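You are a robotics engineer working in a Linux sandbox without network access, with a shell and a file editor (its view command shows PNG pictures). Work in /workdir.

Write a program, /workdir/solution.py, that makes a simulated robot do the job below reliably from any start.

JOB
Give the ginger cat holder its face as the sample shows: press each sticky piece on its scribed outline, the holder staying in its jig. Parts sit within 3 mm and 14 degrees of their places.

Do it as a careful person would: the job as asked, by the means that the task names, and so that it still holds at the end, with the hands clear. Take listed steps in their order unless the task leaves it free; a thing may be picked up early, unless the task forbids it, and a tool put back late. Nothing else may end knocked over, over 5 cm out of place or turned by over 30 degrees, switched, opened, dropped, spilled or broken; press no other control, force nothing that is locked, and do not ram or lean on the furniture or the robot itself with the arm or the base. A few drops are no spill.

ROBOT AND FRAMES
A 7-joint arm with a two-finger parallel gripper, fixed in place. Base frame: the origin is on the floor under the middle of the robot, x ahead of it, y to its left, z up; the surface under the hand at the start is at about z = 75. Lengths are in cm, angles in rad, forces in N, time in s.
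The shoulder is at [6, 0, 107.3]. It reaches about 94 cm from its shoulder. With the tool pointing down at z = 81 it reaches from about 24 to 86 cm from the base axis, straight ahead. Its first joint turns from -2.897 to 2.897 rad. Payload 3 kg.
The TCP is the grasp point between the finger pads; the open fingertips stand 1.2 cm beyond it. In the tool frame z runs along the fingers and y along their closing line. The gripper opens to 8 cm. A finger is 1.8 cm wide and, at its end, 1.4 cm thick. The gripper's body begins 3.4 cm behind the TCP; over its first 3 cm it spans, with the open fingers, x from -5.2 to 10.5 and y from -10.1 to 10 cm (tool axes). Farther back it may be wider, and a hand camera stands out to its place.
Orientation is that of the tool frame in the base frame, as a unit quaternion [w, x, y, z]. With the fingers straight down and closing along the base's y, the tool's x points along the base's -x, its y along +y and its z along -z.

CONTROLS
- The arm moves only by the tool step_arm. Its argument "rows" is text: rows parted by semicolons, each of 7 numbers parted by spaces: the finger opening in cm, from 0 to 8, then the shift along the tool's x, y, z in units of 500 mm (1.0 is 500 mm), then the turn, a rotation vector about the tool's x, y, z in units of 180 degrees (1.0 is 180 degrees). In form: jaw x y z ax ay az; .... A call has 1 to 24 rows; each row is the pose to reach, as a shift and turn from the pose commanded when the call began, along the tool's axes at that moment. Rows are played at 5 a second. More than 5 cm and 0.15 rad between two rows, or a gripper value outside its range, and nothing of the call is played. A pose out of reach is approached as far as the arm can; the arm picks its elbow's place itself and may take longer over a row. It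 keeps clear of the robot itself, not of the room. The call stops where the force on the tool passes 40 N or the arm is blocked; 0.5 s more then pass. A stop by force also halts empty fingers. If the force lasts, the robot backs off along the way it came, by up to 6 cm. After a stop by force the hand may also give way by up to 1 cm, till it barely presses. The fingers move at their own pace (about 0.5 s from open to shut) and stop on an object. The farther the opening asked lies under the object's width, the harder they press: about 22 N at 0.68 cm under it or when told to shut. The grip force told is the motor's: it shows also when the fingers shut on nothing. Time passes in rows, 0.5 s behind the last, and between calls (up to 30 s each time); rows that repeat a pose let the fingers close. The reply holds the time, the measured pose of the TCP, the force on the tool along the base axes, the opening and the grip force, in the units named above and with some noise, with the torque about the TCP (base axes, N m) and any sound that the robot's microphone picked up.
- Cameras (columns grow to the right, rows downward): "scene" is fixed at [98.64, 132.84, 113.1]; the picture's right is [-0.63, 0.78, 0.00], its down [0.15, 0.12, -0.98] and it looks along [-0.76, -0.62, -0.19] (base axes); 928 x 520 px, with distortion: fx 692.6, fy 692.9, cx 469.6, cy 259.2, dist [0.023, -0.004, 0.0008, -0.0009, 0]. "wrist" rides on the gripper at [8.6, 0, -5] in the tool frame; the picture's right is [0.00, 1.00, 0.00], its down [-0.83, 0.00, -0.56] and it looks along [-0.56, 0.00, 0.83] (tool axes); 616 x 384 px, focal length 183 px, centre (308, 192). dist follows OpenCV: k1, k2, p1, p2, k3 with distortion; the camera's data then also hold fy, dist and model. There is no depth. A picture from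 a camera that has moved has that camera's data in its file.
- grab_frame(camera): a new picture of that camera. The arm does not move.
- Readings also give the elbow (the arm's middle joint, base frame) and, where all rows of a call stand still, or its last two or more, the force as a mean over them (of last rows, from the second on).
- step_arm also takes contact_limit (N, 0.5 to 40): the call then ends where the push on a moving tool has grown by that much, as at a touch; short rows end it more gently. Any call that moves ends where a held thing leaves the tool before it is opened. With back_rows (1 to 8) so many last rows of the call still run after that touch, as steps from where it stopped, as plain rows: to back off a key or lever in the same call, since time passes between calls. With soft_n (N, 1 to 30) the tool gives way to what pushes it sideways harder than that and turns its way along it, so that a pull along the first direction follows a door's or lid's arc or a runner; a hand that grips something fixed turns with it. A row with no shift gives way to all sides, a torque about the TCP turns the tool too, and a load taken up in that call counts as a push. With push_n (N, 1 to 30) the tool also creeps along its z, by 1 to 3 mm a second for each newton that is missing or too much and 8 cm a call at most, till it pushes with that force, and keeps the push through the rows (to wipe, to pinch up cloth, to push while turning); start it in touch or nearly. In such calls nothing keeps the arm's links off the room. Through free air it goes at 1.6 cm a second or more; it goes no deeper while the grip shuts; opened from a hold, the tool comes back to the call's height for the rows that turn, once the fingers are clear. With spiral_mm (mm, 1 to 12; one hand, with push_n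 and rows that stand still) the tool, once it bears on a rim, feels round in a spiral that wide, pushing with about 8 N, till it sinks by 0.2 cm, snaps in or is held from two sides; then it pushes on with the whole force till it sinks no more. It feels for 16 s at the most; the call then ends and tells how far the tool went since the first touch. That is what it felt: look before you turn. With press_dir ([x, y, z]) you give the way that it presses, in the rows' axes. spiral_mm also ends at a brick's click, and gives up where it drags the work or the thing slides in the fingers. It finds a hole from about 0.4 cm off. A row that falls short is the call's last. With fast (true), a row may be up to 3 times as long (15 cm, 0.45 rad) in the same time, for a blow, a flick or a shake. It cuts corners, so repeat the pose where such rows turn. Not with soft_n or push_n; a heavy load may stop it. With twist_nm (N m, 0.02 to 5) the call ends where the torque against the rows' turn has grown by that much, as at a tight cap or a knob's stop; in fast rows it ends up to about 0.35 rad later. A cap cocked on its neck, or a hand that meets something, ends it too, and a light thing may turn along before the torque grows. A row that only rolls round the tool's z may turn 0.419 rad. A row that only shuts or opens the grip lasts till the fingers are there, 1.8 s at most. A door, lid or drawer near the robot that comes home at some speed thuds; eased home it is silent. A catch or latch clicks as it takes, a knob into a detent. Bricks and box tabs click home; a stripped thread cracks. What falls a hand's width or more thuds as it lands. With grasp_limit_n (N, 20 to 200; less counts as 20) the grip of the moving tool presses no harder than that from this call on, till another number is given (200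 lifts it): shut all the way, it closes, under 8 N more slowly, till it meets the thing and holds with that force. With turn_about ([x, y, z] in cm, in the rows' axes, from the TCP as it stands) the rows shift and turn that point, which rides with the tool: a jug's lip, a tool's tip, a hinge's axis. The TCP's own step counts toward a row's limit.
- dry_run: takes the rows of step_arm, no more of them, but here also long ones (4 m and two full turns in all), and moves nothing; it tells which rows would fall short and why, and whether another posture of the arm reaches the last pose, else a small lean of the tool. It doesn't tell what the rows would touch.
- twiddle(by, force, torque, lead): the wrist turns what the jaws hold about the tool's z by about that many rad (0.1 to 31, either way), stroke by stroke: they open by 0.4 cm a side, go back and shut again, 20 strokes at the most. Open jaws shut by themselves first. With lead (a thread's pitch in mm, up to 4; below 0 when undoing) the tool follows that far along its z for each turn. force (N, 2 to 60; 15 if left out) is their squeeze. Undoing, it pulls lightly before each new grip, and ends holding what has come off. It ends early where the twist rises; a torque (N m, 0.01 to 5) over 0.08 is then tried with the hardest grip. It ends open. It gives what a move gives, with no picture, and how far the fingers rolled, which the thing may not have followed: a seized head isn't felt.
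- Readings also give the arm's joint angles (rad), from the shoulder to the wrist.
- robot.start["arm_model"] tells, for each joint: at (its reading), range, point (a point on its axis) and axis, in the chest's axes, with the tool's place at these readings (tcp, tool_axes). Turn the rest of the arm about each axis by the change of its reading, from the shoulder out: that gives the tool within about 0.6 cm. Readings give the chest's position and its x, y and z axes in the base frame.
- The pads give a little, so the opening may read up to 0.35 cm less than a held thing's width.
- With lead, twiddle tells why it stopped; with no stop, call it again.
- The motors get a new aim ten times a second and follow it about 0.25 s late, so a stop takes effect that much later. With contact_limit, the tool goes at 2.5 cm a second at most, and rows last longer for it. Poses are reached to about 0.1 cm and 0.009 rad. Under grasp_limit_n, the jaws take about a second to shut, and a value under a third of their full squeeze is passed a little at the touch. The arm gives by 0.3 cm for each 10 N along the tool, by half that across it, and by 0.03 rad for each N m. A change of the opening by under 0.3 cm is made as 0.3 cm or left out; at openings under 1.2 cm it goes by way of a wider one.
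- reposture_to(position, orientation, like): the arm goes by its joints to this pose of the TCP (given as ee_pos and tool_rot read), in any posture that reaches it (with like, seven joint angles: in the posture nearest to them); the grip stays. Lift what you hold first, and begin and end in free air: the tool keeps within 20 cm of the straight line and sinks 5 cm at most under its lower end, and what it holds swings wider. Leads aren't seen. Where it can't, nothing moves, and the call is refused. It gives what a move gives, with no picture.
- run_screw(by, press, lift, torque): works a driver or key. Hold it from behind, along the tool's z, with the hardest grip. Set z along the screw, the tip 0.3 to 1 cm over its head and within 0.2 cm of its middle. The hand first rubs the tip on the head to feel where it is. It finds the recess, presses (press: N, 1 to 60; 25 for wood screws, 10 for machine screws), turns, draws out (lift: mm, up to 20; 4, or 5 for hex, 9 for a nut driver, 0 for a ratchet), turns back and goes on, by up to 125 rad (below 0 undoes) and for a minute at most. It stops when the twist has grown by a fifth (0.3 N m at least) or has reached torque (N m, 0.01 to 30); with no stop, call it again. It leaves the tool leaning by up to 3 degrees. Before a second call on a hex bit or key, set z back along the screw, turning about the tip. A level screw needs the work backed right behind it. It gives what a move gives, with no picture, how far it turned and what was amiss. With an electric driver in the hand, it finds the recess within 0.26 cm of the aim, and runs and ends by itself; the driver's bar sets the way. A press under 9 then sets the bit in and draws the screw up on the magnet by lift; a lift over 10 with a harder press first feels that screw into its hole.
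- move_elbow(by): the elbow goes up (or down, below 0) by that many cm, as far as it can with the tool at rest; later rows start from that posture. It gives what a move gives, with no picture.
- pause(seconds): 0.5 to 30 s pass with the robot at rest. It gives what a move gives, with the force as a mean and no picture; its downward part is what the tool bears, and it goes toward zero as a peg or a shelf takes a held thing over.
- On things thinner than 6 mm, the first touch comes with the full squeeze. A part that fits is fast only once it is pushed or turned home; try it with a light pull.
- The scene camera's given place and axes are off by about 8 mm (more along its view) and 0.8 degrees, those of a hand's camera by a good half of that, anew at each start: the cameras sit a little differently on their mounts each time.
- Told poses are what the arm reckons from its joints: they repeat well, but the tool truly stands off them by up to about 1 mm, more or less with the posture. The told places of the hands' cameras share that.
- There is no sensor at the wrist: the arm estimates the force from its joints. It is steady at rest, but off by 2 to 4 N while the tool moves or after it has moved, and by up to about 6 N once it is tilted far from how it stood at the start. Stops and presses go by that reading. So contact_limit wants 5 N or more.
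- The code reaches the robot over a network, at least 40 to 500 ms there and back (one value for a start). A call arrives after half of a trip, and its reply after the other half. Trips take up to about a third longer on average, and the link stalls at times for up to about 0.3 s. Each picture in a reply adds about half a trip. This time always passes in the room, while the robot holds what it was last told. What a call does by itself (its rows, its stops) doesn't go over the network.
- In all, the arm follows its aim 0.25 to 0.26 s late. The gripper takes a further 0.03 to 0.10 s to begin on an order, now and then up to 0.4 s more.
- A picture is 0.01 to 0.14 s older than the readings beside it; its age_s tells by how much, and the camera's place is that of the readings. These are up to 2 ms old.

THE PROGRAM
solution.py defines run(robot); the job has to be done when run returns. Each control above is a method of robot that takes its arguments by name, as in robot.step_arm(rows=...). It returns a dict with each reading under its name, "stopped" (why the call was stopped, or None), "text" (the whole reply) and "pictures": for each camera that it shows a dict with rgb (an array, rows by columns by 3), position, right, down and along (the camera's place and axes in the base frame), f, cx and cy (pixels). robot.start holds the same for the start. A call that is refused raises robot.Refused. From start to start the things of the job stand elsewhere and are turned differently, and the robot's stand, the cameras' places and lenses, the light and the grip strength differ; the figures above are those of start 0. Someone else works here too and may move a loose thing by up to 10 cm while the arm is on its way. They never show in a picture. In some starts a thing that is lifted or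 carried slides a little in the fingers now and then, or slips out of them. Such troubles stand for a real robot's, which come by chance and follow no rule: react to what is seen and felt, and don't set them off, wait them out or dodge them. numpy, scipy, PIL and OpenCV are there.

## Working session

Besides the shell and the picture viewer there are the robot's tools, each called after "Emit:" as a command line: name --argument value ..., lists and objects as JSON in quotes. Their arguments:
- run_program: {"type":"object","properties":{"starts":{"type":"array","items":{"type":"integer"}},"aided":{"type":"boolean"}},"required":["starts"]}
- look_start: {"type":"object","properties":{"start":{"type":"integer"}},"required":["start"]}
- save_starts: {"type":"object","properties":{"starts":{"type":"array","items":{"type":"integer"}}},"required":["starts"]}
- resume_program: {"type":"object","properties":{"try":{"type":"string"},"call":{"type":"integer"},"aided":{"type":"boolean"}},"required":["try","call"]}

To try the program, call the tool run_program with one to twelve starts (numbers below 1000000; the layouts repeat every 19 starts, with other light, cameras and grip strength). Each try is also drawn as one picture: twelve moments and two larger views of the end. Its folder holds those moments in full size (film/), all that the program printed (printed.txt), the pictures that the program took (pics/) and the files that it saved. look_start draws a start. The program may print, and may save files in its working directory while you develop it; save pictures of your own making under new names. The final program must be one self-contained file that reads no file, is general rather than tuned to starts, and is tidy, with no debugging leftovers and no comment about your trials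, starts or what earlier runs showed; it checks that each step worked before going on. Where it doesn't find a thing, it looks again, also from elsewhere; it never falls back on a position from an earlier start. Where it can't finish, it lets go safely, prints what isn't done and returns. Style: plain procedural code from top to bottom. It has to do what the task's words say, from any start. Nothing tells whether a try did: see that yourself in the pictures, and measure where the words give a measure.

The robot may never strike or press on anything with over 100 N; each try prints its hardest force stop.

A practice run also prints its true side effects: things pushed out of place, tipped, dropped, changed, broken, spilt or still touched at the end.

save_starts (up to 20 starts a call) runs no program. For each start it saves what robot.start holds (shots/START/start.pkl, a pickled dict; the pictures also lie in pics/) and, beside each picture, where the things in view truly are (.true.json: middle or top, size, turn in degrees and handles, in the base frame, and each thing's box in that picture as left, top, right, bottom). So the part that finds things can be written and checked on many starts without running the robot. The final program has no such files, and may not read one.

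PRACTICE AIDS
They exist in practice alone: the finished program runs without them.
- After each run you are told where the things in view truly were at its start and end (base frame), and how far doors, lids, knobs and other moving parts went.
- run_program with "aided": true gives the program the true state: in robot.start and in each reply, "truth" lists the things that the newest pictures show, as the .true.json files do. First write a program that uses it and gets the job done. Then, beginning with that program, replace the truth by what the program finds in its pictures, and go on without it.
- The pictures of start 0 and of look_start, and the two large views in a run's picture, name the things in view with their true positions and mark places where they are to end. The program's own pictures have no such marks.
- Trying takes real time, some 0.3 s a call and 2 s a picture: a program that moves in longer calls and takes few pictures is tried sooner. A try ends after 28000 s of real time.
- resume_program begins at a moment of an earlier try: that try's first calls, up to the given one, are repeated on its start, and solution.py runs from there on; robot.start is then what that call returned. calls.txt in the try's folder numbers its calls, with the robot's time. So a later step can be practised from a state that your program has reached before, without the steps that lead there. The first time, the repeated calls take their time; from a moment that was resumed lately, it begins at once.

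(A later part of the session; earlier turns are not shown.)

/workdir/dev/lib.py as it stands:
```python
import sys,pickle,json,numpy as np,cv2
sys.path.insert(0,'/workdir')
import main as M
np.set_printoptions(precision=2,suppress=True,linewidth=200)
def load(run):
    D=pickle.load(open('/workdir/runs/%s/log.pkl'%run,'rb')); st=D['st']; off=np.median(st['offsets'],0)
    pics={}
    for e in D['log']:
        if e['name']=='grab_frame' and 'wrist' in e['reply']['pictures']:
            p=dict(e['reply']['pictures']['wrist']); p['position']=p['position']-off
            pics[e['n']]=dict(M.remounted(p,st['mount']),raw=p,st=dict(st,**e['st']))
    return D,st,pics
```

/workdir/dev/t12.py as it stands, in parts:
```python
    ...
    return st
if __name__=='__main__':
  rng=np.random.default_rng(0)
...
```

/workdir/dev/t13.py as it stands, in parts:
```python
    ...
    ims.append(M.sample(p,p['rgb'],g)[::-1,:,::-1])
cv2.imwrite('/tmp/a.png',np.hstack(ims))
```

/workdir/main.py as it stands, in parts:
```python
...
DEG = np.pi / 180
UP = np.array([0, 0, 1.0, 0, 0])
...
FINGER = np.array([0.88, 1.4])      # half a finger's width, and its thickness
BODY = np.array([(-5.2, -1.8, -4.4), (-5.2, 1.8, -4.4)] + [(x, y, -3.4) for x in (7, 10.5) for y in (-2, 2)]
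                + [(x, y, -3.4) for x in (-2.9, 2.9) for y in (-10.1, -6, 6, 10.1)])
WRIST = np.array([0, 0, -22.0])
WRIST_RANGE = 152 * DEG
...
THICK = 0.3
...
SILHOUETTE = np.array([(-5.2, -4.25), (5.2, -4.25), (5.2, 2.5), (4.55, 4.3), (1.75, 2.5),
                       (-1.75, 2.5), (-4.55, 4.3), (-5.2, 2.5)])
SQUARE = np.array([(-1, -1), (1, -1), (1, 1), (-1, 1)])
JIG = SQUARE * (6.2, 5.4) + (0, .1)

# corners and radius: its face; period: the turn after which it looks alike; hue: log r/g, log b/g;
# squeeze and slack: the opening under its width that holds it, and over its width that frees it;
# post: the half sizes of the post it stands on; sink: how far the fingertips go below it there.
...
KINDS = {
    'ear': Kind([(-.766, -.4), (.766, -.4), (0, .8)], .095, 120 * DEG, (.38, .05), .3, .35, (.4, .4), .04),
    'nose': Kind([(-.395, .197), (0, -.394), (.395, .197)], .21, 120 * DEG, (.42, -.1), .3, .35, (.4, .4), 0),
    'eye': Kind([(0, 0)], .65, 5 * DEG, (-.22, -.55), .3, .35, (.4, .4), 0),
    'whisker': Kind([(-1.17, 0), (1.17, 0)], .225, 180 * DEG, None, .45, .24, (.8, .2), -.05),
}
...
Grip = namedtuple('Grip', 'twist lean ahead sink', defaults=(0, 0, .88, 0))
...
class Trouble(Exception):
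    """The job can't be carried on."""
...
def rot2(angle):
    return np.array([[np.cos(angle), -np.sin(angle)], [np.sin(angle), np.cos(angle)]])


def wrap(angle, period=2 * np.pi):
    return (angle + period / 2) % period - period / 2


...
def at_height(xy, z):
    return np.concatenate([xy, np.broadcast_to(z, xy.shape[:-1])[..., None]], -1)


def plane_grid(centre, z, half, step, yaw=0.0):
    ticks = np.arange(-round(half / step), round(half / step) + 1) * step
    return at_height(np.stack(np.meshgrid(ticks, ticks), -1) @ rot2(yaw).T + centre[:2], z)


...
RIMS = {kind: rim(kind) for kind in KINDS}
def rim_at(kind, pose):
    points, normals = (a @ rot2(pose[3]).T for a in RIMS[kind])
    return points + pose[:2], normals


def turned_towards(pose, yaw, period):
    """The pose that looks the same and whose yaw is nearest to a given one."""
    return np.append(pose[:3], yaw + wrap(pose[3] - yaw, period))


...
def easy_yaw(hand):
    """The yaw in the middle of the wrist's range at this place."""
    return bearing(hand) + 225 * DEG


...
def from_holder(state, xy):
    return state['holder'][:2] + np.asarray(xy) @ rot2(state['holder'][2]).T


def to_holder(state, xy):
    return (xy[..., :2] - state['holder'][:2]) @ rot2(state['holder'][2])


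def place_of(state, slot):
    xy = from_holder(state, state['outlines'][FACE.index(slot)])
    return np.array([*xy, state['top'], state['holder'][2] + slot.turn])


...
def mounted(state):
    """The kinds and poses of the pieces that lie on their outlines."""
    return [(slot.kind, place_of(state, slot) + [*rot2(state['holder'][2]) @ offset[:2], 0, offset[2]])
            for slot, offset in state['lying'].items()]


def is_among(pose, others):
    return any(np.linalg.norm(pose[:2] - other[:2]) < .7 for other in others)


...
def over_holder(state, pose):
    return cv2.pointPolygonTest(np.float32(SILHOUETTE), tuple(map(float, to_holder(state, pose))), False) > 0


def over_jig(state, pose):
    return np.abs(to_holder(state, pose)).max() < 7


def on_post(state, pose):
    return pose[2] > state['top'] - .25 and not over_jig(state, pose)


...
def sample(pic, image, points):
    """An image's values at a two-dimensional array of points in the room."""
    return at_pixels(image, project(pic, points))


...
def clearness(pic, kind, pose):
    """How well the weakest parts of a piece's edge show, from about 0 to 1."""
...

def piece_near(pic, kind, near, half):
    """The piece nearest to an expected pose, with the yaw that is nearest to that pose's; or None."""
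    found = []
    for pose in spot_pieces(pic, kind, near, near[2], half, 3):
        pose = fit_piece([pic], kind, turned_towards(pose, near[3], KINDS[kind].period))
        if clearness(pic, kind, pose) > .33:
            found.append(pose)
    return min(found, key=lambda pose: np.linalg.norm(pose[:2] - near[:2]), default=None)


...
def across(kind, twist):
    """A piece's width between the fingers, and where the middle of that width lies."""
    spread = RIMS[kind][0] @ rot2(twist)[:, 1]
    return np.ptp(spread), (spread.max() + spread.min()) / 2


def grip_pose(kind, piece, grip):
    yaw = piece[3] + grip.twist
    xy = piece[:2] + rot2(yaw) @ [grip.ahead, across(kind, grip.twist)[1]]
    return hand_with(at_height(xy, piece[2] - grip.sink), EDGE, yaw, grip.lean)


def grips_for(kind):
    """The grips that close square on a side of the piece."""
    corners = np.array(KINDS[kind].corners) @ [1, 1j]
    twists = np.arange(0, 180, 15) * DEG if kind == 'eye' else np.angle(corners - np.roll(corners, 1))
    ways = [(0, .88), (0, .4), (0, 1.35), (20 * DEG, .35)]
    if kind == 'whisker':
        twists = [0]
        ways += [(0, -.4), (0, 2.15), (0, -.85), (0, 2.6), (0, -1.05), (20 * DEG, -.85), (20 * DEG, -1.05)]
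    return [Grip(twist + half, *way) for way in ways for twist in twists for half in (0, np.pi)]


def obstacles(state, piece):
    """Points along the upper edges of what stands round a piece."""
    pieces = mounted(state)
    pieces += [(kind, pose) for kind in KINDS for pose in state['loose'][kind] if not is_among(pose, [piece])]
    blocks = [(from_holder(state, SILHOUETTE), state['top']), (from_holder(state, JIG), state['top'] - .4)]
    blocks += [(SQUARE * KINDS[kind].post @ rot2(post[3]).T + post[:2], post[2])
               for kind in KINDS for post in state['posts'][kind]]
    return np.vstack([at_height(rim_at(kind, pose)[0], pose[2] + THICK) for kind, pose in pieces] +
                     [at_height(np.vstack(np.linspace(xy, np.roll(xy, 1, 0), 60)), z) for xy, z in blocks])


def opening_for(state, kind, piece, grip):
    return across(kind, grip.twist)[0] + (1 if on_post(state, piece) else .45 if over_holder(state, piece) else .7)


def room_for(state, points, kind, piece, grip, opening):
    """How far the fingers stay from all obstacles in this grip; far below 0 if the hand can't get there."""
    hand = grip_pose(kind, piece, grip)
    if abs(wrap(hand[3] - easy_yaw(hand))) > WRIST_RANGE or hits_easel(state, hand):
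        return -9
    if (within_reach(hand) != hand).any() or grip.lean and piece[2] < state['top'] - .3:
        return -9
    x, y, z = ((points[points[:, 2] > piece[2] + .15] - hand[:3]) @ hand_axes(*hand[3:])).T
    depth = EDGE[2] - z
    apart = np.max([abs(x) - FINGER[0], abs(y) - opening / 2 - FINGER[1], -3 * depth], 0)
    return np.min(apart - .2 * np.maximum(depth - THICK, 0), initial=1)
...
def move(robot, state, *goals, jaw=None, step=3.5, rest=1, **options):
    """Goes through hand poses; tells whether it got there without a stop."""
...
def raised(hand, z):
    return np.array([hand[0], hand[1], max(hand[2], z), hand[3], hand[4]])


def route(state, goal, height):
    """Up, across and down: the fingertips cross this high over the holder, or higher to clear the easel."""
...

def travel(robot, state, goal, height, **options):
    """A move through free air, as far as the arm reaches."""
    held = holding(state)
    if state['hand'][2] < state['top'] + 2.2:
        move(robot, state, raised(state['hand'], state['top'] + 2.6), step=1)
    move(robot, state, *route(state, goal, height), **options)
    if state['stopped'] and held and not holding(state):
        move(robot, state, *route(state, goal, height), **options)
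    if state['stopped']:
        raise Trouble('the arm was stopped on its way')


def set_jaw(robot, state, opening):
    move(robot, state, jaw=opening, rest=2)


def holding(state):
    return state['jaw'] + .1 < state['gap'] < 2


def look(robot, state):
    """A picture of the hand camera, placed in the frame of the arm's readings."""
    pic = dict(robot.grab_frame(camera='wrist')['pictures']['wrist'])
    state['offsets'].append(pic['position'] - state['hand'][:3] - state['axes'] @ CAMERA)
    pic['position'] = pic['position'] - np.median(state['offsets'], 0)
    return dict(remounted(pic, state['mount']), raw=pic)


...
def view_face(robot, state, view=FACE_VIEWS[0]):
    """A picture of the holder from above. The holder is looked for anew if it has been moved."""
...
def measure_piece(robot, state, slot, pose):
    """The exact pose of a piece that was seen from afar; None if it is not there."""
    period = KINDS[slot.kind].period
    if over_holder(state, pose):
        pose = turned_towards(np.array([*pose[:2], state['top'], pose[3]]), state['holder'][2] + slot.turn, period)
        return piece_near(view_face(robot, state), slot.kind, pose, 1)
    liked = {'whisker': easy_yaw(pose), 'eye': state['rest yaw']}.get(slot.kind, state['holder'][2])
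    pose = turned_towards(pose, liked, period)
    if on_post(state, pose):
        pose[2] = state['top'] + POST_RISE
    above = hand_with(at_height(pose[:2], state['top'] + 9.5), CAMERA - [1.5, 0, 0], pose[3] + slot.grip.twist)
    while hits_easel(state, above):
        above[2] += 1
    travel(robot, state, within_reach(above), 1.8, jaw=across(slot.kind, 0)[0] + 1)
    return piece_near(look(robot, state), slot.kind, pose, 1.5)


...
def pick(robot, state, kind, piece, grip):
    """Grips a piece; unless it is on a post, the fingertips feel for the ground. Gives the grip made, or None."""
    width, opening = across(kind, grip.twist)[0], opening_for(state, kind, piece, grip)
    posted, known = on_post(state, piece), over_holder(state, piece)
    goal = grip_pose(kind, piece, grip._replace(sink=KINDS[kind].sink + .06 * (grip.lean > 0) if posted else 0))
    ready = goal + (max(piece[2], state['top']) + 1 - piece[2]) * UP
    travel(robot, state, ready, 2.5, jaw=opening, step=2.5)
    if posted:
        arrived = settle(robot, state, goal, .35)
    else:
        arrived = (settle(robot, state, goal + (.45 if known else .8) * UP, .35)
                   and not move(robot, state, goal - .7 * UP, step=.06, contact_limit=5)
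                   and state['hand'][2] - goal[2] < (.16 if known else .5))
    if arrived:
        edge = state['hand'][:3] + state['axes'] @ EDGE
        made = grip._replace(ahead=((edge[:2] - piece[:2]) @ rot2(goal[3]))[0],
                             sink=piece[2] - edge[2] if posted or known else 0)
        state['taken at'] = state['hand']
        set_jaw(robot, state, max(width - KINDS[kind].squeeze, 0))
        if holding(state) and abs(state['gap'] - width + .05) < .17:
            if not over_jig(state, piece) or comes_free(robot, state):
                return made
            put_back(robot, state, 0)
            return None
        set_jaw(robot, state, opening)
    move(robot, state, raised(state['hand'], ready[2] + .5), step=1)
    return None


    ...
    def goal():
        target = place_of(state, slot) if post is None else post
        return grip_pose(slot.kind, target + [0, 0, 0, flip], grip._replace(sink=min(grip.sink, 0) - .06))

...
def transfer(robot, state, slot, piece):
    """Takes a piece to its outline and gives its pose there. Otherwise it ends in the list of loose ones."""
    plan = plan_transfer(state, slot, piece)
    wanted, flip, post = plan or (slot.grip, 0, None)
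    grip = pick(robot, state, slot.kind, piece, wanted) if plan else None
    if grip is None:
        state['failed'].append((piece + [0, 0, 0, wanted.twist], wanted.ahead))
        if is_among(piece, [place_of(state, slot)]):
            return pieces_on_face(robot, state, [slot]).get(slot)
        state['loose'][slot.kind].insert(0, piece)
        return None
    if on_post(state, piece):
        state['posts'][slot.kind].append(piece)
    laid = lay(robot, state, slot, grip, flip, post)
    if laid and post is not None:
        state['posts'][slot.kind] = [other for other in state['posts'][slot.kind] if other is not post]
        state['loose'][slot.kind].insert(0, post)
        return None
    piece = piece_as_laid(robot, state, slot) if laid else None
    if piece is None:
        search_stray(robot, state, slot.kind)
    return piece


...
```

```bash
cd /workdir && python3 dev/fails.py 018_start{7,13,14,18,2} | sed -E 's/ +/ /g' | cut -c1-220
```

```text
===== 018_start7
92 ok cream w [-0.83 -2.37 76.27 -1.21] true [ -0.86 -2.40 76.20 134.00 0.00] (([0. , 0. , 0.88, 0. ]), 0, False) 77.22/0.96 76.76/0.96 76.26S/0.96 76.26/0.34 76.95/0.34
110 ok cream w [ 15.04 0.24 76.47 -98.97] true [ 15.03 0.25 76.40 36.00 0.00] (([ 0. , 20. , -1.05, 0. ]), 0, False) 77.49/1.48 76.38/1.48 76.40/0.34
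125 ok cream w [ 2.86 -0.86 76.27 -35.34] true [ 2.79 -0.96 76.20 100.00 0.00] (([0. , 0. , 0.88, 0. ]), 0, True) 77.28/0.96 76.75/0.96 76.28S/0.96 76.29/0.34 76.98/0.34
135 ok cream w [ 11.44 0.79 76.47 -98.71] true [ 11.41 0.79 76.40 36.00 0.00] (([ 0. , 20. , -1.05, 0. ]), 0, False) 77.45/1.48 76.45/1.48 76.45/0.34
166 ok nose pa [13.54 8.32 75.73 -4.64] true [ 13.44 8.19 75.60 -50.00 0.00] (([-56.25, 0. , 0.88, 0. ]), 0, True) 77.28/1.72 76.57/1.72 75.62S/1.72 75.63/1.00
215 ok ear pat [ 8.82 4.84 74.99 -2.00] true [ 8.85 4.98 75.00 -47.00 0.00] (([0. , 0. , 0.88, 0. ]), 0, True) 77.24/2.10 75.80/2.10 75.06S/2.10 75.06/1.28
225 ok ear pat [14.00 5.74 76.47 -8.47] true [ 14.01 5.90 76.40 -53.00 0.00] (([302.57, 20. , 0.35, 0. ]), 0, False) 77.38/2.38 76.31/2.38 76.34/1.42
256 FAIL eye pat [ 9.03 4.37 75.05 -9.98] true [ 8.98 4.39 75.00 -47.00 0.00] (([45. , 0. , 0.88, 0. ]), 0, False) 77.17/2.04 75.81/2.04 75.62S/2.04 77.75/2.04
262 FAIL eye pat [ 9.03 4.38 75.05 -9.98] true [ 8.98 4.39 75.00 -47.00 0.00] (([225.02, 0. , 0.88, 0. ]), 0, False) 77.29/2.04 75.81/2.04 75.64S/2.04 77.77/2.04
268 FAIL eye pat [ 9.05 4.39 75.05 -9.98] true [ 8.98 4.39 75.00 -47.00 0.00] (([30. , 0. , 0.4, 0. ]), 0, False) 77.23/2.04 75.80/2.04 75.61S/2.04 77.78/2.04
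278 FAIL eye pat [ 9.07 4.37 75.05 -10.08] true [ 9.00 4.37 75.00 -47.00 0.00] (([225.02, 0. , 1.35, 0. ]), 0, False) 77.30/2.04 75.86/2.04 75.62S/2.04 77.72/2.04
416 ok cream w [ 5.24 -1.20 76.40 18.18] true [ 5.22 -1.26 76.00 -26.00 10.00] (([180.01, 0. , -0.85, 0. ]), 3.141592653589793, False) 78.69/1.18 77.48/1.18 77.13/1.18 76.13S/1.16 76.14/0.34 76.82/0.34
===== 018_start13
59 ok eye pat [ 7.94 9.17 74.98 -4.90] true [ 7.93 9.25 75.00 -114.00 0.00] (([-15. , 0. , 0.88, 0. ]), 0, False) 77.23/2.01 75.76/2.01 74.98S/2.01 74.99/1.20
173 ok eye pat [ 7.14 3.55 74.95 -6.57] true [ 7.21 3.65 75.00 -87.00 0.00] (([15. , 0. , 1.35, 0. ]), 0, False) 77.12/2.03 75.71/2.03 74.95S/2.03 74.97/1.22
204 ok cream w [ 11.92 -0.84 75.61 -59.57] true [11.91 -0.87 75.60 32.00 0.00] (([0. , 0. , 1.35, 0. ]), 0, False) 77.22/1.12 76.36/1.12 75.54S/1.12 75.55/0.32
===== 018_start14
136 ok ear pat [ 4.16 2.64 76.23 -13.46] true [ 4.30 2.72 76.20 -13.00 0.00] (([0. , 0. , 0.88, 0. ]), 0, False) 77.26/1.80 76.63/1.80 76.25S/1.80 76.26/1.28 76.99/1.28
===== 018_start18
85 ok cream w [ 16.54 -0.33 76.40 -83.69] true [16.59 -0.32 76.40 96.00 0.00] (([ 0. , 20. , -1.05, 0. ]), 0, False) 77.42/1.44 76.35/1.44 76.35/0.34
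118 FAIL nose pa [ 5.79 2.98 75.83 1.37] true [ 5.86 2.87 75.80 2.00 0.00] (([360.03, 0. , 1.35, 0. ]), 0, False) 77.22/1.67 76.61/1.67 76.06S/1.67 76.07/0.74 76.08/1.75 77.66/1.75
128 FAIL nose pa [ 5.78 3.05 75.83 1.76] true [ 5.86 2.97 75.80 2.00 0.00] (([180.01, 0. , 0.4 , 0. ]), 0, True) 77.27/1.75 76.60/1.75 76.61/1.75 76.07S/1.75 76.08/0.68 76.08/1.69 77.65/1.69
137 FAIL nose pa [ 5.75 3.07 75.83 2.09] true [ 5.86 2.97 75.80 3.00 0.00] (([360.03, 0. , 1.35, 0. ]), 0, False) 77.09/1.69 76.69/1.69 76.06S/1.69 76.10/0.78 76.08/1.67 77.63/1.67
150 FAIL nose pa [ 5.77 2.92 75.83 2.52] true [ 5.86 2.84 75.80 3.00 0.00] (([180.01, 0. , 0.4 , 0. ]), 0, True) 80.68/1.69 77.23/1.69 76.64/1.69 76.03S/1.69 76.05/0.80 76.05/1.69 77.71/1.69
303 FAIL cream w [ 9.85 -1.69 75.05 -47.08] true [ 9.87 -1.69 75.00 133.00 0.00] (([0. , 0. , 0.88, 0. ]), 0, False) 77.13/1.12 75.86/1.12 75.55S/1.12 77.69/1.12
311 FAIL cream w [ 9.86 -1.70 75.05 -47.13] true [ 9.87 -1.69 75.00 133.00 0.00] (([0. , 0. , 0.4, 0. ]), 0, False) 77.25/1.12 75.82/1.12 75.53S/1.12 75.55/0.00 75.56/1.20 77.68/1.20
319 FAIL cream w [ 9.84 -1.72 75.05 -47.22] true [ 9.87 -1.69 75.00 133.00 0.00] (([ 0. , 0. , -0.4, 0. ]), 0, False) 77.15/1.20 75.91/1.20 75.53S/1.20 75.53/0.00 75.54/1.20 77.63/1.20
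329 FAIL cream w [ 9.85 -1.69 75.05 -47.31] true [ 9.86 -1.68 75.00 133.00 0.00] (([0. , 0. , 1.35, 0. ]), 0, False) 77.27/1.14 75.86/1.14 75.55S/1.14 77.68/1.14
366 FAIL ear pat [ 4.52 6.99 74.78 -88.63] true [ 4.06 2.87 76.20 -14.00 0.00] (([ 0. , 0. , -0.85, 0. ]), 0, False) 77.24/1.12 75.57/1.12 75.57S/1.12 77.67/1.12
===== 018_start2
73 ok eye pat [ 0.79 2.13 76.20 0.03] true [ 0.80 2.06 76.20 -1.00 0.00] (([ 0. , 20. , 0.35, 0. ]), 0, False) 77.15/1.80 76.65/1.80 76.22S/1.80 76.24/1.20 76.71S/0.97
88 ok eye pat [ 0.60 1.63 76.20 0.91] true [ 0.54 1.63 76.20 21.00 0.00] (([0. , 0. , 0.88, 0. ]), 0, False) 77.19/1.77 76.61/1.77 76.27S/1.77 76.28/1.23 76.95/1.23
121 ok cream w [-0.86 -2.51 76.20 -0.24] true [ -0.88 -2.49 76.20 179.00 0.00] (([0. , 0. , 0.88, 0. ]), 0, False) 77.18/1.00 76.67/1.00 76.22S/1.00 76.22/0.35 76.86/0.35
139 ok cream w [ 15.54 -1.13 76.40 -94.59] true [15.53 -1.04 76.40 85.00 0.00] (([ 0. , 20. , -1.05, 0. ]), 0, False) 77.42/1.48 76.36/1.48 76.35/0.35
151 ok cream w [ 19.11 -1.41 76.40 -94.53] true [19.14 -1.39 76.40 85.00 0.00] (([ 0. , 20. , -1.05, 0. ]), 0, False) 77.39/1.50 76.37/1.50 76.38/0.35
182 ok nose pa [ 7.95 3.83 74.92 -2.65] true [ 7.93 3.77 75.00 -3.00 0.00] (([0. , 0. , 0.88, 0. ]), 0, False) 77.21/1.70 75.68/1.70 75.00S/1.70 75.01/0.93
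203 FAIL ear pat [-0.82 3.86 75.79 0.33] true [-0.89 4.06 75.80 0.00 0.00] (([-122.56, 0. , 0.4 , 0. ]), 0, True) 77.15/2.35 76.59/2.35 76.22S/2.35 76.22/1.15 76.24/2.15 77.68/2.15
211 FAIL ear pat [-0.82 3.90 75.79 0.27] true [-0.89 4.06 75.80 0.00 0.00] (([57.45, 0. , 1.35, 0. ]), 0, True) 77.22/2.15 76.58/2.15 76.21S/2.12 76.22/1.12 76.23/2.12 77.67/2.12
219 FAIL ear pat [-0.81 3.90 75.79 0.71] true [-0.89 4.06 75.80 0.00 0.00] (([-122.56, 0. , 0.4 , 0. ]), 0, True) 77.23/2.12 76.59/2.12 76.21S/2.12 76.23/1.15 76.22/2.12 77.67/2.15
227 FAIL ear pat [-0.83 3.87 75.79 0.44] true [-0.89 4.06 75.80 0.00 0.00] (([57.45, 0. , 1.35, 0. ]), 0, True) 77.19/2.15 76.58/2.15 76.21S/2.15 76.23/1.12 76.23/2.12 77.65/2.12
332 ok eye pat [19.91 8.46 76.40 -4.89] true [19.89 8.49 76.40 -5.00 0.00] (([225.02, 0. , 1.35, 0. ]), 0, False) 77.44/2.30 76.34/2.30 76.35/1.20
345 FAIL eye pat [ 8.92 4.43 74.92 -4.89] true [ 8.89 4.47 75.00 -5.00 0.00] (([30. , 0. , 0.4, 0. ]), 0, False) 77.15/1.98 75.75/1.98 75.59S/1.98 77.67/1.98
351 FAIL eye pat [ 8.89 4.44 74.92 -4.89] true [ 8.89 4.47 75.00 -5.00 0.00] (([210.02, 0. , 1.35, 0. ]), 0, False) 77.17/1.98 75.71/1.98 75.59S/1.98 77.68/1.98
357 FAIL eye pat [ 8.91 4.42 74.92 -4.89] true [ 8.89 4.47 75.00 -5.00 0.00] (([45. , 0. , 0.88, 0. ]), 0, False) 77.19/1.98 75.68/1.98 75.58S/1.98 77.68/1.98
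367 FAIL eye pat [ 8.90 4.44 74.92 -4.90] true [ 8.89 4.48 75.00 -5.00 0.00] (([225.02, 0. , 0.88, 0. ]), 0, False) 77.17/1.98 75.76/1.98 75.58S/1.98 77.68/1.98
493 FAIL ear pat [ 3.39 3.50 76.20 -147.77] true [-0.82 3.96 75.80 0.00 0.00] (([180.01, 0. , -0.85, 0. ]), 3.141592653589793, False) 77.12/0.97 76.68/0.97 76.23S/0.97 76.23/0.00 76.23/1.00 77.70/1.00
501 FAIL ear pat [ 2.79 3.07 76.20 -148.81] true [-0.81 3.96 75.80 0.00 0.00] (([180.01, 0. , -0.85, 0. ]), 3.141592653589793, False) 77.20/1.00 76.59/1.00 76.25S/1.00 76.24/0.00 76.25/1.00 77.69/1.00
509 FAIL ear pat [ 3.47 3.54 76.20 -147.18] true [-0.90 4.09 75.80 0.00 0.00] (([ 0. , 0. , -0.85, 0. ]), 0, False) 77.18/1.00 76.63/1.00 76.21S/1.00 76.23S/0.00 76.24/1.00 77.67/1.00
517 FAIL ear pat [ 3.30 3.40 76.20 -146.85] true [-0.89 4.10 75.80 0.00 0.00] (([180.01, 0. , 0.88, 0. ]), 0, True) 77.15/1.00 76.68/1.00 76.22S/1.00 76.22/0.00 76.22/1.00 77.69/1.00
529 FAIL ear pat [ 3.39 3.49 76.20 -146.03] true [-0.84 4.01 75.80 0.00 0.00] (([0. , 0. , 0.88, 0. ]), 0, True) 77.27/1.00 76.64/1.00 76.23S/1.00 76.23/0.00 76.22/1.00 77.65/1.00
536 FAIL eye pat [ 4.41 6.95 74.73 -89.14] true [ 8.98 4.46 75.00 -5.00 0.00] (([ 0. , 0. , -1.05, 0. ]), 0, False) 77.23/1.10 75.60S/1.10 77.69/1.10
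```

```bash
cd /workdir && cat > dev/drops.py <<'E'
import sys,pickle,numpy as np,re,glob,os
sys.path.insert(0,'/workdir'); import main as M
np.set_printoptions(precision=1,suppress=True,linewidth=200,floatmode='fixed',sign=' ')
for run in sys.argv[1:]:
    run=os.path.basename(run)
    D=pickle.load(open('runs/%s/log.pkl'%run,'rb')); L=D['log']; T=open('runs/%s/trace.txt'%run).read().split('\n')
    seen=[]
    for i,l in enumerate(T):
        if 'lay LOST' in l:
            n=int(l.split()[0]); e=[e for e in L if e['n']>n and e['name']=='grab_frame'][0]; s=e['st']
            for t in e['reply'].get('truth',[]):
                if t['name'] in('ear patch','nose patch','eye patch','cream whisker'):
                    p=M.to_holder(s,np.array(t['centre'])); z=t['foot_top_z'][0]
                    if p[0]<-7: continue
                    slot=min(np.linalg.norm(p-(f.x,f.y)) for f in M.FACE)
                    if (abs(z-76.4)>.05 or t['tilt']) and (slot>.45 or t['tilt']) and not any(np.linalg.norm(p-q)<.5 for q in seen):
                        seen.append(p); print(run[4:],n,'DELIB' if 'DROP' in T[i-1] else 'NATURAL',t['name'][:7],p,z,'yaw',t['yaw'],'tilt',t['tilt'])
E
python3 dev/drops.py runs/018_*; grep -H "left the tool" runs/01[4-8]*/trace.txt runs/01[45]*/printed.txt | cut -c1-110
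```

```text
start1 103 DELIB nose pa [ 2.2 -0.2] 76.2 yaw 1.0 tilt 0
start1 193 DELIB cream w [17.9 -1.6] 75.6 yaw 72.0 tilt 0
start12 85 DELIB cream w [14.3 -0.9] 75.6 yaw 99.0 tilt 0
start12 162 DELIB ear pat [ 12.5   4.5] 75.6 yaw -3.0 tilt 0
start12 211 DELIB cream w [14.6 -2.5] 75.6 yaw 52.0 tilt 0
start13 49 DELIB eye pat [ 7.9  9.2] 75.0 yaw -114.0 tilt 0
start13 163 DELIB eye pat [ 7.2  3.6] 75.0 yaw -87.0 tilt 0
start13 194 DELIB cream w [11.9 -0.9] 75.6 yaw 32.0 tilt 0
start15 31 DELIB ear pat [ 0.7  4.0] 75.8 yaw 5.0 tilt 0
start15 118 DELIB cream w [ 9.2  0.8] 75.0 yaw 93.0 tilt 0
start15 188 DELIB cream w [ 3.6 -1.0] 76.2 yaw 146.0 tilt 0
start15 387 DELIB cream w [15.3 -2.1] 75.6 yaw 128.0 tilt 0
start16 31 DELIB ear pat [ 10.3   3.3] 75.0 yaw -34.0 tilt 0
start16 295 DELIB eye pat [ 7.8  3.6] 75.0 yaw 1.0 tilt 0
start16 329 DELIB cream w [ 8.2 -2.5] 75.0 yaw -5.0 tilt 90
start17 49 DELIB eye pat [ 9.9  7.1] 75.0 yaw -2.0 tilt 0
start17 107 DELIB cream w [ 8.6 -1.7] 75.0 yaw 93.0 tilt 0
start17 192 DELIB nose pa [ 4.1  1.2] 76.2 yaw -1.0 tilt 0
start18 106 DELIB nose pa [ 5.9  2.9] 75.8 yaw 2.0 tilt 0
start18 293 NATURAL cream w [ 9.9 -1.7] 75.0 yaw 133.0 tilt 0
start2 31 DELIB ear pat [-1.0  3.6] 75.8 yaw 5.0 tilt 16
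start2 61 DELIB eye pat [ 0.8  2.1] 76.2 yaw -1.0 tilt 0
start2 109 DELIB cream w [-0.9 -2.5] 76.2 yaw 179.0 tilt 0
start2 142 DELIB cream w [ 7.6 -1.6] 75.0 yaw 63.0 tilt 180
start2 172 DELIB nose pa [ 7.9  3.8] 75.0 yaw -3.0 tilt 0
start2 335 DELIB eye pat [ 8.9  4.5] 75.0 yaw -5.0 tilt 0
start7 32 DELIB ear pat [ 8.8  4.9] 75.0 yaw -47.0 tilt 0
start7 80 DELIB cream w [-0.9 -2.4] 76.2 yaw 134.0 tilt 0
start7 156 DELIB nose pa [ 13.4   8.2] 75.6 yaw -50.0 tilt 0
start7 246 DELIB eye pat [ 9.0  4.4] 75.0 yaw -47.0 tilt 0
start7 403 DELIB cream w [ 5.2 -1.3] 76.0 yaw -26.0 tilt 10
runs/015_start7/trace.txt:STOP 128 stopped in row 10: the held thing left the tool; the commanded pose is now 
runs/015_start7/trace.txt:STOP 185 stopped in row 5: the held thing left the tool; the commanded pose is now t
runs/015_start7/trace.txt:STOP 229 stopped in row 2: the held thing left the tool; the commanded pose is now t
runs/018_start18/trace.txt:STOP 293 stopped in row 8: the held thing left the tool; the commanded pose is now 
runs/018_start18/trace.txt:STOP 336 stopped in row 1: the held thing left the tool; the commanded pose is now 
runs/018_start2/trace.txt:STOP 72 stopped in row 8: the held thing left the tool; the commanded pose is now th
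runs/014_start5/printed.txt:   STOP 31 stopped in row 9: the held thing left the tool; the commanded pose is n
runs/015_start7/printed.txt:STOP 128 stopped in row 10: the held thing left the tool; the command
runs/015_start7/printed.txt:STOP 185 stopped in row 5: the held thing left the tool; the commande
runs/015_start7/printed.txt:STOP 229 stopped in row 2: the held thing left the tool; the commande
```

```bash
cd /workdir/dev && cat > t20.py <<'E'
from lib import *
def ortho(run,n,c,half,z,step=.025):
    D,st,pics=load(run); n=min(k for k in pics if k>=n); p=pics[n]; s=dict(st,**{k:v for k,v in p['st'].items() if k=='holder'})
    g=M.plane_grid(M.from_holder(s,c),z,half,step,s['holder'][2]); im=M.sample(p,p['rgb'],g)[::-1,:,::-1].copy()
    for x in range(int(c[0]-half)+1,int(c[0]+half)+1): 
        u=int((x-c[0]+half)/step); cv2.line(im,(u,0),(u,8),(0,255,0)); cv2.putText(im,str(x),(u-5,20),0,.35,(0,255,0))
    for y in range(int(c[1]-half)+1,int(c[1]+half)+1): 
        v=int((c[1]+half-y)/step); cv2.line(im,(0,v),(8,v),(0,255,0)); cv2.putText(im,str(y),(10,v+4),0,.35,(0,255,0))
    return im
if __name__=='__main__':
    cv2.imwrite('/tmp/a.png',np.hstack([ortho('018_start18',110,(1,0),8,76.1),ortho('018_start2',143,(9,0),8,75.3)]))
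E
python3 t20.py
```

```text
(no output)
```

View /tmp/a.png

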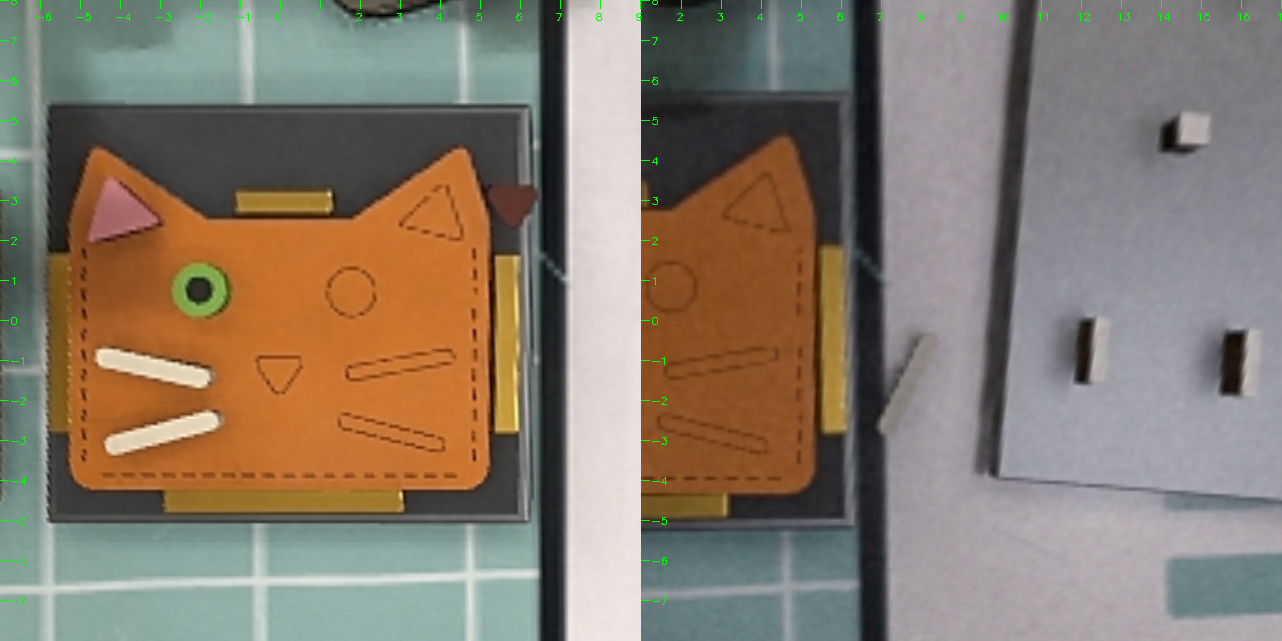

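```bash
cd /workdir/dev && cat > t21.py <<'E'
from lib import *
import re
for r in (12,1,15,16,17,18,2,7,13):
    run='018_start%d'%r; D,st,pics=load(run); L=D['log']; ref=None; done=[]
    for l in open('/workdir/runs/%s/trace.txt'%run):
        m=re.search(r'measure_piece.*whisker \[(.*)\]',l)
        if not m: continue
        n=int(l.split()[0]); p=np.array(m.group(1).split(),float); pic=pics[n]; s=pic['st']
        if any(np.linalg.norm(p[:2]-q)<.3 for q in done): continue
        done.append(p[:2])
        pose=np.r_[M.from_holder(s,p[:2]),p[2],p[3]*M.DEG+s['holder'][2]]
        tr=min(np.linalg.norm(np.array(t['centre'][:2])-pose[:2]) for t in L[n-1]['reply']['truth'] if t['name']=='cream whisker')
        pts=M.at_height(pose[:2]+np.linspace(-1,1,9)[:,None]*M.rot2(pose[3])[:,0],pose[2]+.3)[None]
        c=np.log(M.sample(pic,pic['rgb'].astype(np.float32),pts)[0]+8); c=np.median(np.c_[c[:,1],c[:,0]-c[:,1],c[:,2]-c[:,1]],0)
        if ref is None: ref=c
        if p[2]>76.35 and tr<.4 and len(done)>1: continue
        print(r,n,'TRUE ' if tr<.4 else 'false',p,'clear %.2f'%M.clearness(pic,'whisker',pose),c,c-ref)
E
python3 t21.py; python3 - <<'E'
import json,glob,numpy as np,sys
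sys.path.insert(0,'/workdir'); import main as M
np.set_printoptions(precision=1,suppress=True,linewidth=200)
for s in range(19):
    T={}
    fs=glob.glob('/workdir/shots/%d/pics/*.true.json'%s)
    for f in fs:
        j=json.load(open(f)); j=j if isinstance(j,list) else j.get('things',j)
        for t in j: T[(t['name'],tuple(t['centre']))]=t
    T=list(T.values()); rest=[t for t in T if t['name']=='patch rest']; h=[t for t in T if t['name']=='ginger cat holder']; sm=[t for t in T if t['name']=='sample']
    if not rest: continue
    R=M.rot2(rest[0]['yaw']*M.DEG); c=np.array(rest[0]['centre'][:2]); Rh=M.rot2(h[0]['yaw']*M.DEG); ch=np.array(h[0]['centre'][:2])
    P=np.array([(np.array(t['centre'][:2])-c)@R for t in T if t['name'] in('ear patch','eye patch','nose patch','cream whisker')])
    print(s,len(P),P.min(0),P.max(0),rest[0]['size'],'rest',(c-ch)@Rh,rest[0]['yaw']-h[0]['yaw'],'easel',[(np.array(t['centre'][:2])-ch)@Rh for t in sm],[t['yaw']-h[0]['yaw'] for t in sm])
E
```

```text
12 61 TRUE  [ 12.45  -0.9   76.46 -90.48] clear 1.00 [ 5.36  0.03 -0.12] [0. 0. 0.]
12 91 TRUE  [ 14.25  -0.96  75.79 -81.37] clear 1.00 [ 5.38  0.04 -0.11] [0.02 0.01 0.  ]
12 217 TRUE  [  14.61   -2.51   75.82 -127.62] clear 0.82 [ 4.8   0.07 -0.18] [-0.56  0.04 -0.07]
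1 61 TRUE  [ 13.03  -1.99  76.46 -86.62] clear 1.00 [ 5.46  0.06 -0.18] [0. 0. 0.]
1 199 TRUE  [  17.97   -1.59   75.75 -107.66] clear 1.00 [ 5.43  0.06 -0.18] [-0.03 -0.   -0.  ]
1 269 TRUE  [ -2.97  -1.05  76.26 172.22] clear 1.00 [ 5.42  0.07 -0.18] [-0.04  0.   -0.  ]
1 295 false [  6.11  -0.83  75.37 -89.93] clear 0.53 [ 5.27  0.02 -0.05] [-0.18 -0.04  0.13]
15 112 TRUE  [ 11.67   0.18  76.44 -94.88] clear 1.00 [ 5.38  0.06 -0.14] [0. 0. 0.]
15 124 TRUE  [  9.24   0.81  75.19 -87.99] clear 0.83 [ 5.35  0.07 -0.13] [-0.03  0.    0.  ]
15 194 TRUE  [  3.64  -0.97  76.24 -33.65] clear 1.00 [ 5.35  0.07 -0.13] [-0.04  0.    0.01]
15 393 TRUE  [ 15.32  -2.18  75.82 -52.27] clear 1.00 [ 5.45  0.06 -0.14] [ 0.06 -0.    0.  ]
15 414 false [  4.22   7.    74.84 -88.63] clear 0.52 [ 5.38 -0.02 -0.02] [-0.01 -0.09  0.12]
15 458 false [  5.99   0.47  75.13 -90.57] clear 0.40 [ 5.25  0.02 -0.01] [-0.13 -0.04  0.13]
15 483 false [  6.02  -2.15  74.85 -89.98] clear 0.44 [ 5.31  0.02 -0.01] [-0.08 -0.04  0.13]
15 495 false [  6.01  -1.37  74.85 -90.48] clear 0.37 [ 4.91  0.03 -0.03] [-0.47 -0.03  0.11]
15 548 TRUE  [-2.85 -2.71 75.74 14.25] clear 1.00 [ 5.41  0.06 -0.14] [ 0.03 -0.   -0.01]
15 598 TRUE  [ -2.96  -1.23  76.24 169.43] clear 1.00 [ 5.34  0.06 -0.14] [-0.05 -0.   -0.  ]
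16 104 TRUE  [ 12.43  -0.69  76.49 -92.11] clear 1.00 [ 5.13  0.07 -0.16] [0. 0. 0.]
16 335 TRUE  [ 8.28 -2.52 75.83 -4.46] clear 0.82 [ 5.17  0.07 -0.16] [0.05 0.   0.01]
16 429 false [-0.06  3.24 75.48 -0.31] clear 0.30 [ 4.17  0.21 -0.42] [-0.96  0.15 -0.26]
16 458 TRUE  [  2.87  -2.8   76.29 166.06] clear 1.00 [ 5.16  0.07 -0.17] [ 0.04  0.   -0.  ]
17 101 TRUE  [ 12.2   -1.35  76.41 -93.65] clear 1.00 [ 5.45 -0.02 -0.08] [0. 0. 0.]
17 113 TRUE  [  8.63  -1.7   75.18 -86.97] clear 0.79 [ 5.36 -0.02 -0.09] [-0.09  0.   -0.  ]
18 64 TRUE  [ 12.9   -0.71  76.4  -83.6 ] clear 1.00 [ 5.41  0.05 -0.13] [0. 0. 0.]
18 299 TRUE  [  9.85  -1.69  75.05 -47.08] clear 0.83 [ 5.36  0.06 -0.14] [-0.06  0.   -0.  ]
18 362 false [  4.52   6.99  74.78 -88.63] clear 0.54 [ 5.25 -0.04 -0.02] [-0.16 -0.09  0.11]
2 103 TRUE  [ 11.9   -0.96  76.4  -94.66] clear 1.00 [ 5.04  0.06 -0.08] [0. 0. 0.]
2 115 TRUE  [-0.86 -2.51 76.2  -0.24] clear 1.00 [ 5.    0.05 -0.09] [-0.05 -0.01 -0.  ]
2 487 false [   3.39    3.5    76.2  -147.77] clear 0.61 [ 4.33  0.41 -0.38] [-0.71  0.35 -0.29]
2 495 false [   2.79    3.07   76.2  -148.81] clear -0.60 [ 3.77  0.19 -0.04] [-1.27  0.14  0.05]
2 533 false [  4.41   6.95  74.73 -89.14] clear 0.54 [ 5.11 -0.04  0.02] [ 0.06 -0.1   0.11]
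7 74 TRUE  [ 11.44   0.7   76.47 -98.74] clear 1.00 [ 5.27  0.01 -0.08] [0. 0. 0.]
7 86 TRUE  [-0.83 -2.37 76.27 -1.21] clear 1.00 [ 5.27  0.01 -0.08] [ 0.01  0.   -0.  ]
7 119 TRUE  [  2.86  -0.86  76.27 -35.34] clear 1.00 [ 5.35  0.01 -0.08] [0.08 0.   0.  ]
13 74 TRUE  [ 11.88   1.43  76.4  -93.15] clear 1.00 [ 5.53  0.04 -0.17] [0. 0. 0.]
13 200 TRUE  [ 11.92  -0.84  75.61 -59.57] clear 1.00 [ 5.41  0.05 -0.16] [-0.12  0.01  0.01]
0 9 [-5.4 -4.6] [5.4 5.6] [14.6, 15.8, 1.4] rest [17.1  3.4] -5.0 easel [array([-13.4,  -0.7])] [0.0]
1 9 [-5.4 -4.6] [5.4 5.6] [14.6, 15.8, 1.4] rest [18.3  2.8] 3.0 easel [] []
9 9 [-5.4 -4.7] [5.4 5.6] [14.6, 15.8, 1.4] rest [16.5  4. ] 0.0 easel [] []Traceback (most recent call last):
  File "<stdin>", line 12, in <module>
IndexError: list index out of range
```

```bash
cd /workdir && cp main.py dev/main_v2.py && cat dev/t12.py && python3 - <<'E'
import re
s=open('main.py').read()
def rep(a,b,c=1):
    global s
    assert s.count(a)==c,(a,s.count(a)); s=s.replace(a,b)
rep("""BODY = np.array([(-5.2, -1.8, -4.4), (-5.2, 1.8, -4.4)] + [(x, y, -3.4) for x in (7, 10.5) for y in (-2, 2)]
                + [(x, y, -3.4) for x in (-2.9, 2.9) for y in (-10.1, -6, 6, 10.1)])
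""","""BODY = np.array([(-5.2, y, -4.4) for y in (-1.8, 0, 1.8)] + [(x, y, -3.4) for x in (5, 7, 9, 10.5) for y in (-2, 2)]
                + [(x, y, -3.4) for x in (-2.9, 0, 2.9) for y in np.linspace(-10.1, 10.1, 17)])
""")
rep("""JIG = SQUARE * (6.2, 5.4) + (0, .1)
""","""JIG = SQUARE * (6.2, 5.4) + (0, .1)
JIG_STOPS = [SQUARE * (5.95, 2.2) + (0, -.6), SQUARE * (1.2, .3) + (0, 2.9), SQUARE * (3, .3) + (0, -4.6)]
REST_MARGIN = SQUARE * (1.9, 2.8) + (0, -.5)    # how far the rest's plate stands out round its posts
""")
rep("""    return pose[2] > state['top'] - .25 and not over_jig(state, pose)""","""    return pose[2] > state['top'] - .18 and not over_jig(state, pose)""")
rep("""def piece_near(pic, kind, near, half):""","""def piece_near(pic, kind, near, half, clear=.33):""")
rep("""        if clearness(pic, kind, pose) > .33:""","""        if clearness(pic, kind, pose) > clear:""")
a=s.index("def grips_for(kind):"); b=s.index("def opening_for(")
s=s[:a]+'''def grips_for(kind):
    """The grips in which the fingers cover the two places where they first meet the piece."""
    ways = [(0, ahead) for ahead in (.88, .6, 1.15, .3, 1.45, 0, 1.75, -.4, 2.15, -.85, 2.6, -1.05)]
    ways += [(20 * DEG, ahead) for ahead in (.35, -.85, -1.05)]
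    grips = []
    for twist in np.arange(0, 360, 15) * DEG:
        x, y = (RIMS[kind][0] @ rot2(twist)).T
        for lean, ahead in ways:
            covered = y[(x < ahead - .12) & (x > ahead - (.7 if lean else 1.64))]
            if len(covered) and np.ptp(covered) > np.ptp(y) - .005:
                grips.append(Grip(twist, lean, ahead))
    return grips


def rest_plate(state, poses):
    """The outline of the plate under those of some poses that are on posts."""
    turn = rot2(state['rest yaw'])
    xy = np.array([pose[:2] for pose in poses if on_post(state, pose)]) @ turn
    return (np.where(SQUARE < 0, xy.min(0), xy.max(0)) + REST_MARGIN) @ turn.T


def obstacles(state, piece):
    """Points along the upper edges of what stands round a piece."""
    top = state['top']
    loose, posts = ([(kind, pose) for kind in KINDS for pose in state[name][kind]] for name in ('loose', 'posts'))
    pieces = mounted(state) + [(kind, pose) for kind, pose in loose if not is_among(pose, [piece])]
    blocks = [(from_holder(state, SILHOUETTE), top), (from_holder(state, JIG), top - .4)]
    blocks += [(from_holder(state, stop), top - .1) for stop in JIG_STOPS]
    blocks += [(SQUARE * KINDS[kind].post @ rot2(post[3]).T + post[:2], post[2]) for kind, post in posts]
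    if posts:
        blocks.append((rest_plate(state, [pose for _, pose in loose + posts]), top - .6))
    return np.vstack([at_height(rim_at(kind, pose)[0], pose[2] + THICK) for kind, pose in pieces] +
                     [at_height(np.vstack(np.linspace(xy, np.roll(xy, 1, 0), 60)), z) for xy, z in blocks])


'''+s[b:]
rep("else .45 if over_holder(state, piece) else .7)","else .45 if over_jig(state, piece) else .6)")
rep("""        yaw = piece[3] + grip.twist
        failures = sum(is_among(piece, [at]) and abs(wrap(at[3] - yaw)) < .5 and abs(ahead - grip.ahead) < .3
                       for at, ahead in state['failed'])
        for flip, post in targets:
            target = (place_of(state, slot) if post is None else post) + [0, 0, 0, flip]
            slack = across(kind, grip.twist)[0] + KINDS[kind].slack
            least = min(room, room_for(state, points, kind, target, grip, slack), .2)
            score = 3 * least - .5 * failures
            if post is None:
                score += .3 if grip is own[flips.index(flip)] else .08
            score -= .02 * abs(grip.ahead - FINGER[0]) + .05 * grip.lean + .001 * abs(wrap(yaw - easy_yaw(piece)))
            plans.append((score, grip, flip, post))
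""","""        hand, width = grip_pose(kind, piece, grip), across(kind, grip.twist)[0]
        cost = (.1 * width + .02 * abs(grip.ahead - FINGER[0]) + .05 * grip.lean
                + .001 * abs(wrap(hand[3] - easy_yaw(hand))))
        cost += sum(.5 * np.exp(-np.linalg.norm((hand - tried)[:2]) - 2 * abs(wrap(hand[3] - tried[3], np.pi)))
                    for at, tried in state['failed'] if is_among(piece, [at]))
        for flip, post in targets:
            target = (place_of(state, slot) if post is None else post) + [0, 0, 0, flip]
            least = min(room, room_for(state, points, kind, target, grip, width + KINDS[kind].slack), .2)
            bonus = 0 if post is not None else .3 if grip is own[flips.index(flip)] else .08
            plans.append((3 * least + bonus - cost, grip, flip, post))
""")
rep("""        state['failed'].append((piece + [0, 0, 0, wanted.twist], wanted.ahead))""","""        state['failed'].append((piece, grip_pose(slot.kind, piece, wanted)))""")
a=s.index("def travel("); b=s.index("def set_jaw(")
s=s[:a]+'''def travel(robot, state, goal, height, **options):
    """A move through free air, as far as the arm reaches. After a stop it is tried once more, higher up."""
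    if state['hand'][2] < state['top'] + 2.2:
        move(robot, state, raised(state['hand'], state['top'] + 2.6), step=1)
    for extra in (0, 6):
        move(robot, state, *route(state, goal, height + extra), **options)
        if not state['stopped']:
            return
    raise Trouble('the arm was stopped on its way')


'''+s[b:]
rep("< state['gap'] < 2\n","< state['gap'] < 3\n")
rep("""    if over_holder(state, pose):
        pose = turned_towards(np.array([*pose[:2], state['top'], pose[3]]), state['holder'][2] + slot.turn, period)
        return piece_near(view_face(robot, state), slot.kind, pose, 1)
""","""    clear = .65 if slot.kind == 'whisker' and not over_holder(state, pose) and not on_post(state, pose) else .33
    if over_jig(state, pose):
        pose = turned_towards(pose, state['holder'][2] + slot.turn, period)
        if over_holder(state, pose):
            pose[2] = state['top']
        return piece_near(view_face(robot, state), slot.kind, pose, 1, clear)
""")
rep("""    return piece_near(look(robot, state), slot.kind, pose, 1.5)""","""    return piece_near(look(robot, state), slot.kind, pose, 1.5, clear)""")
rep("""                   and not move(robot, state, goal - .7 * UP, step=.06, contact_limit=5)
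                   and state['hand'][2] - goal[2] < (.16 if known else .5))""","""                   and not move(robot, state, goal - UP, step=.08, contact_limit=5)
                   and state['hand'][2] - goal[2] < (.16 if known else .3))""")
open('main.py','w').write(s)
E
```

```text
from lib import *
import time
from main import *
def mk(hy=0,H=(7.2,60.9)):
    st=dict(holder=np.array([*H,hy]),top=76.22,outlines=np.array([(s.x,s.y) for s in FACE]),failed=[],lying={})
    st.update({n:{k:[] for k in KINDS} for n in('loose','seen','posts')})
    L=dict(ear=[(19.1,3.1),(14.3,2.7)],nose=[(15.8,7.8)],eye=[(12.2,7.4),(19.4,7.9)],whisker=[(12.9,-2.8),(16.5,-2.5),(20.1,-2.2),(23.7,-2)])
    for k in L: st['loose'][k]=[np.array([*from_holder(st,xy),76.42,hy+(-85 if k=='whisker' else 5)*DEG]) for xy in L[k]]
    return st
if __name__=='__main__':
  rng=np.random.default_rng(0)
  st=mk()
  for sl in FACE:
    p=st['loose'][sl.kind].pop(0); t=time.time()
    g,flip,post=plan_transfer(st,sl,p); pts=obstacles(st,p); w=across(sl.kind,g.twist)[0]
    print(sl.name,np.array(g)*[57.3,57.3,1,1],flip,post is not None,'room lay %.2f regrip %.2f'%(room_for(st,pts,sl.kind,place_of(st,sl)+[0,0,0,flip],g,w+KINDS[sl.kind].slack),room_for(st,pts,sl.kind,place_of(st,sl)+[0,0,0,flip],g,w+.5)),'%.2fs'%(time.time()-t))
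    st['posts'][sl.kind].append(p); res=[]
    for _ in range(40):
        f=rng.uniform(.05,1); q=p+(place_of(st,sl)-p)*f; q[:2]+=rng.normal(0,.3,2); q[3]+=rng.normal(0,.15); x,y=to_holder(st,q)
        q[2]=76.22 if over_holder(st,q) else 75.8 if abs(x)<6.2 and abs(y)<5.4 else 75.6 if x>10.2 else 75
        e=rim_at(sl.kind,q)[0]; pts=obstacles(st,q); hi=pts[pts[:,2]>q[2]+.15]
        if len(hi) and np.linalg.norm(e[:,None]-hi[None,:,:2],axis=2).min()<.06: res.append('x'); continue
        pl=plan_transfer(st,sl,q)
        if not pl: res.append('N'); continue
        g,flip,post=pl; r=room_for(st,pts,sl.kind,q,g,opening_for(st,sl.kind,q,g))
        res.append('!' if r<.02 else 's' if post is not None else 'o' if abs(g.ahead-sl.grip.ahead)+abs(g.lean-sl.grip.lean)<.01 else 'd')
        if r<.02: res[-1]+='(%.1f,%.1f)'%(x,y)
    print('    ',''.join(sorted(res)))
    st['lying'][sl]=np.zeros(3)
```

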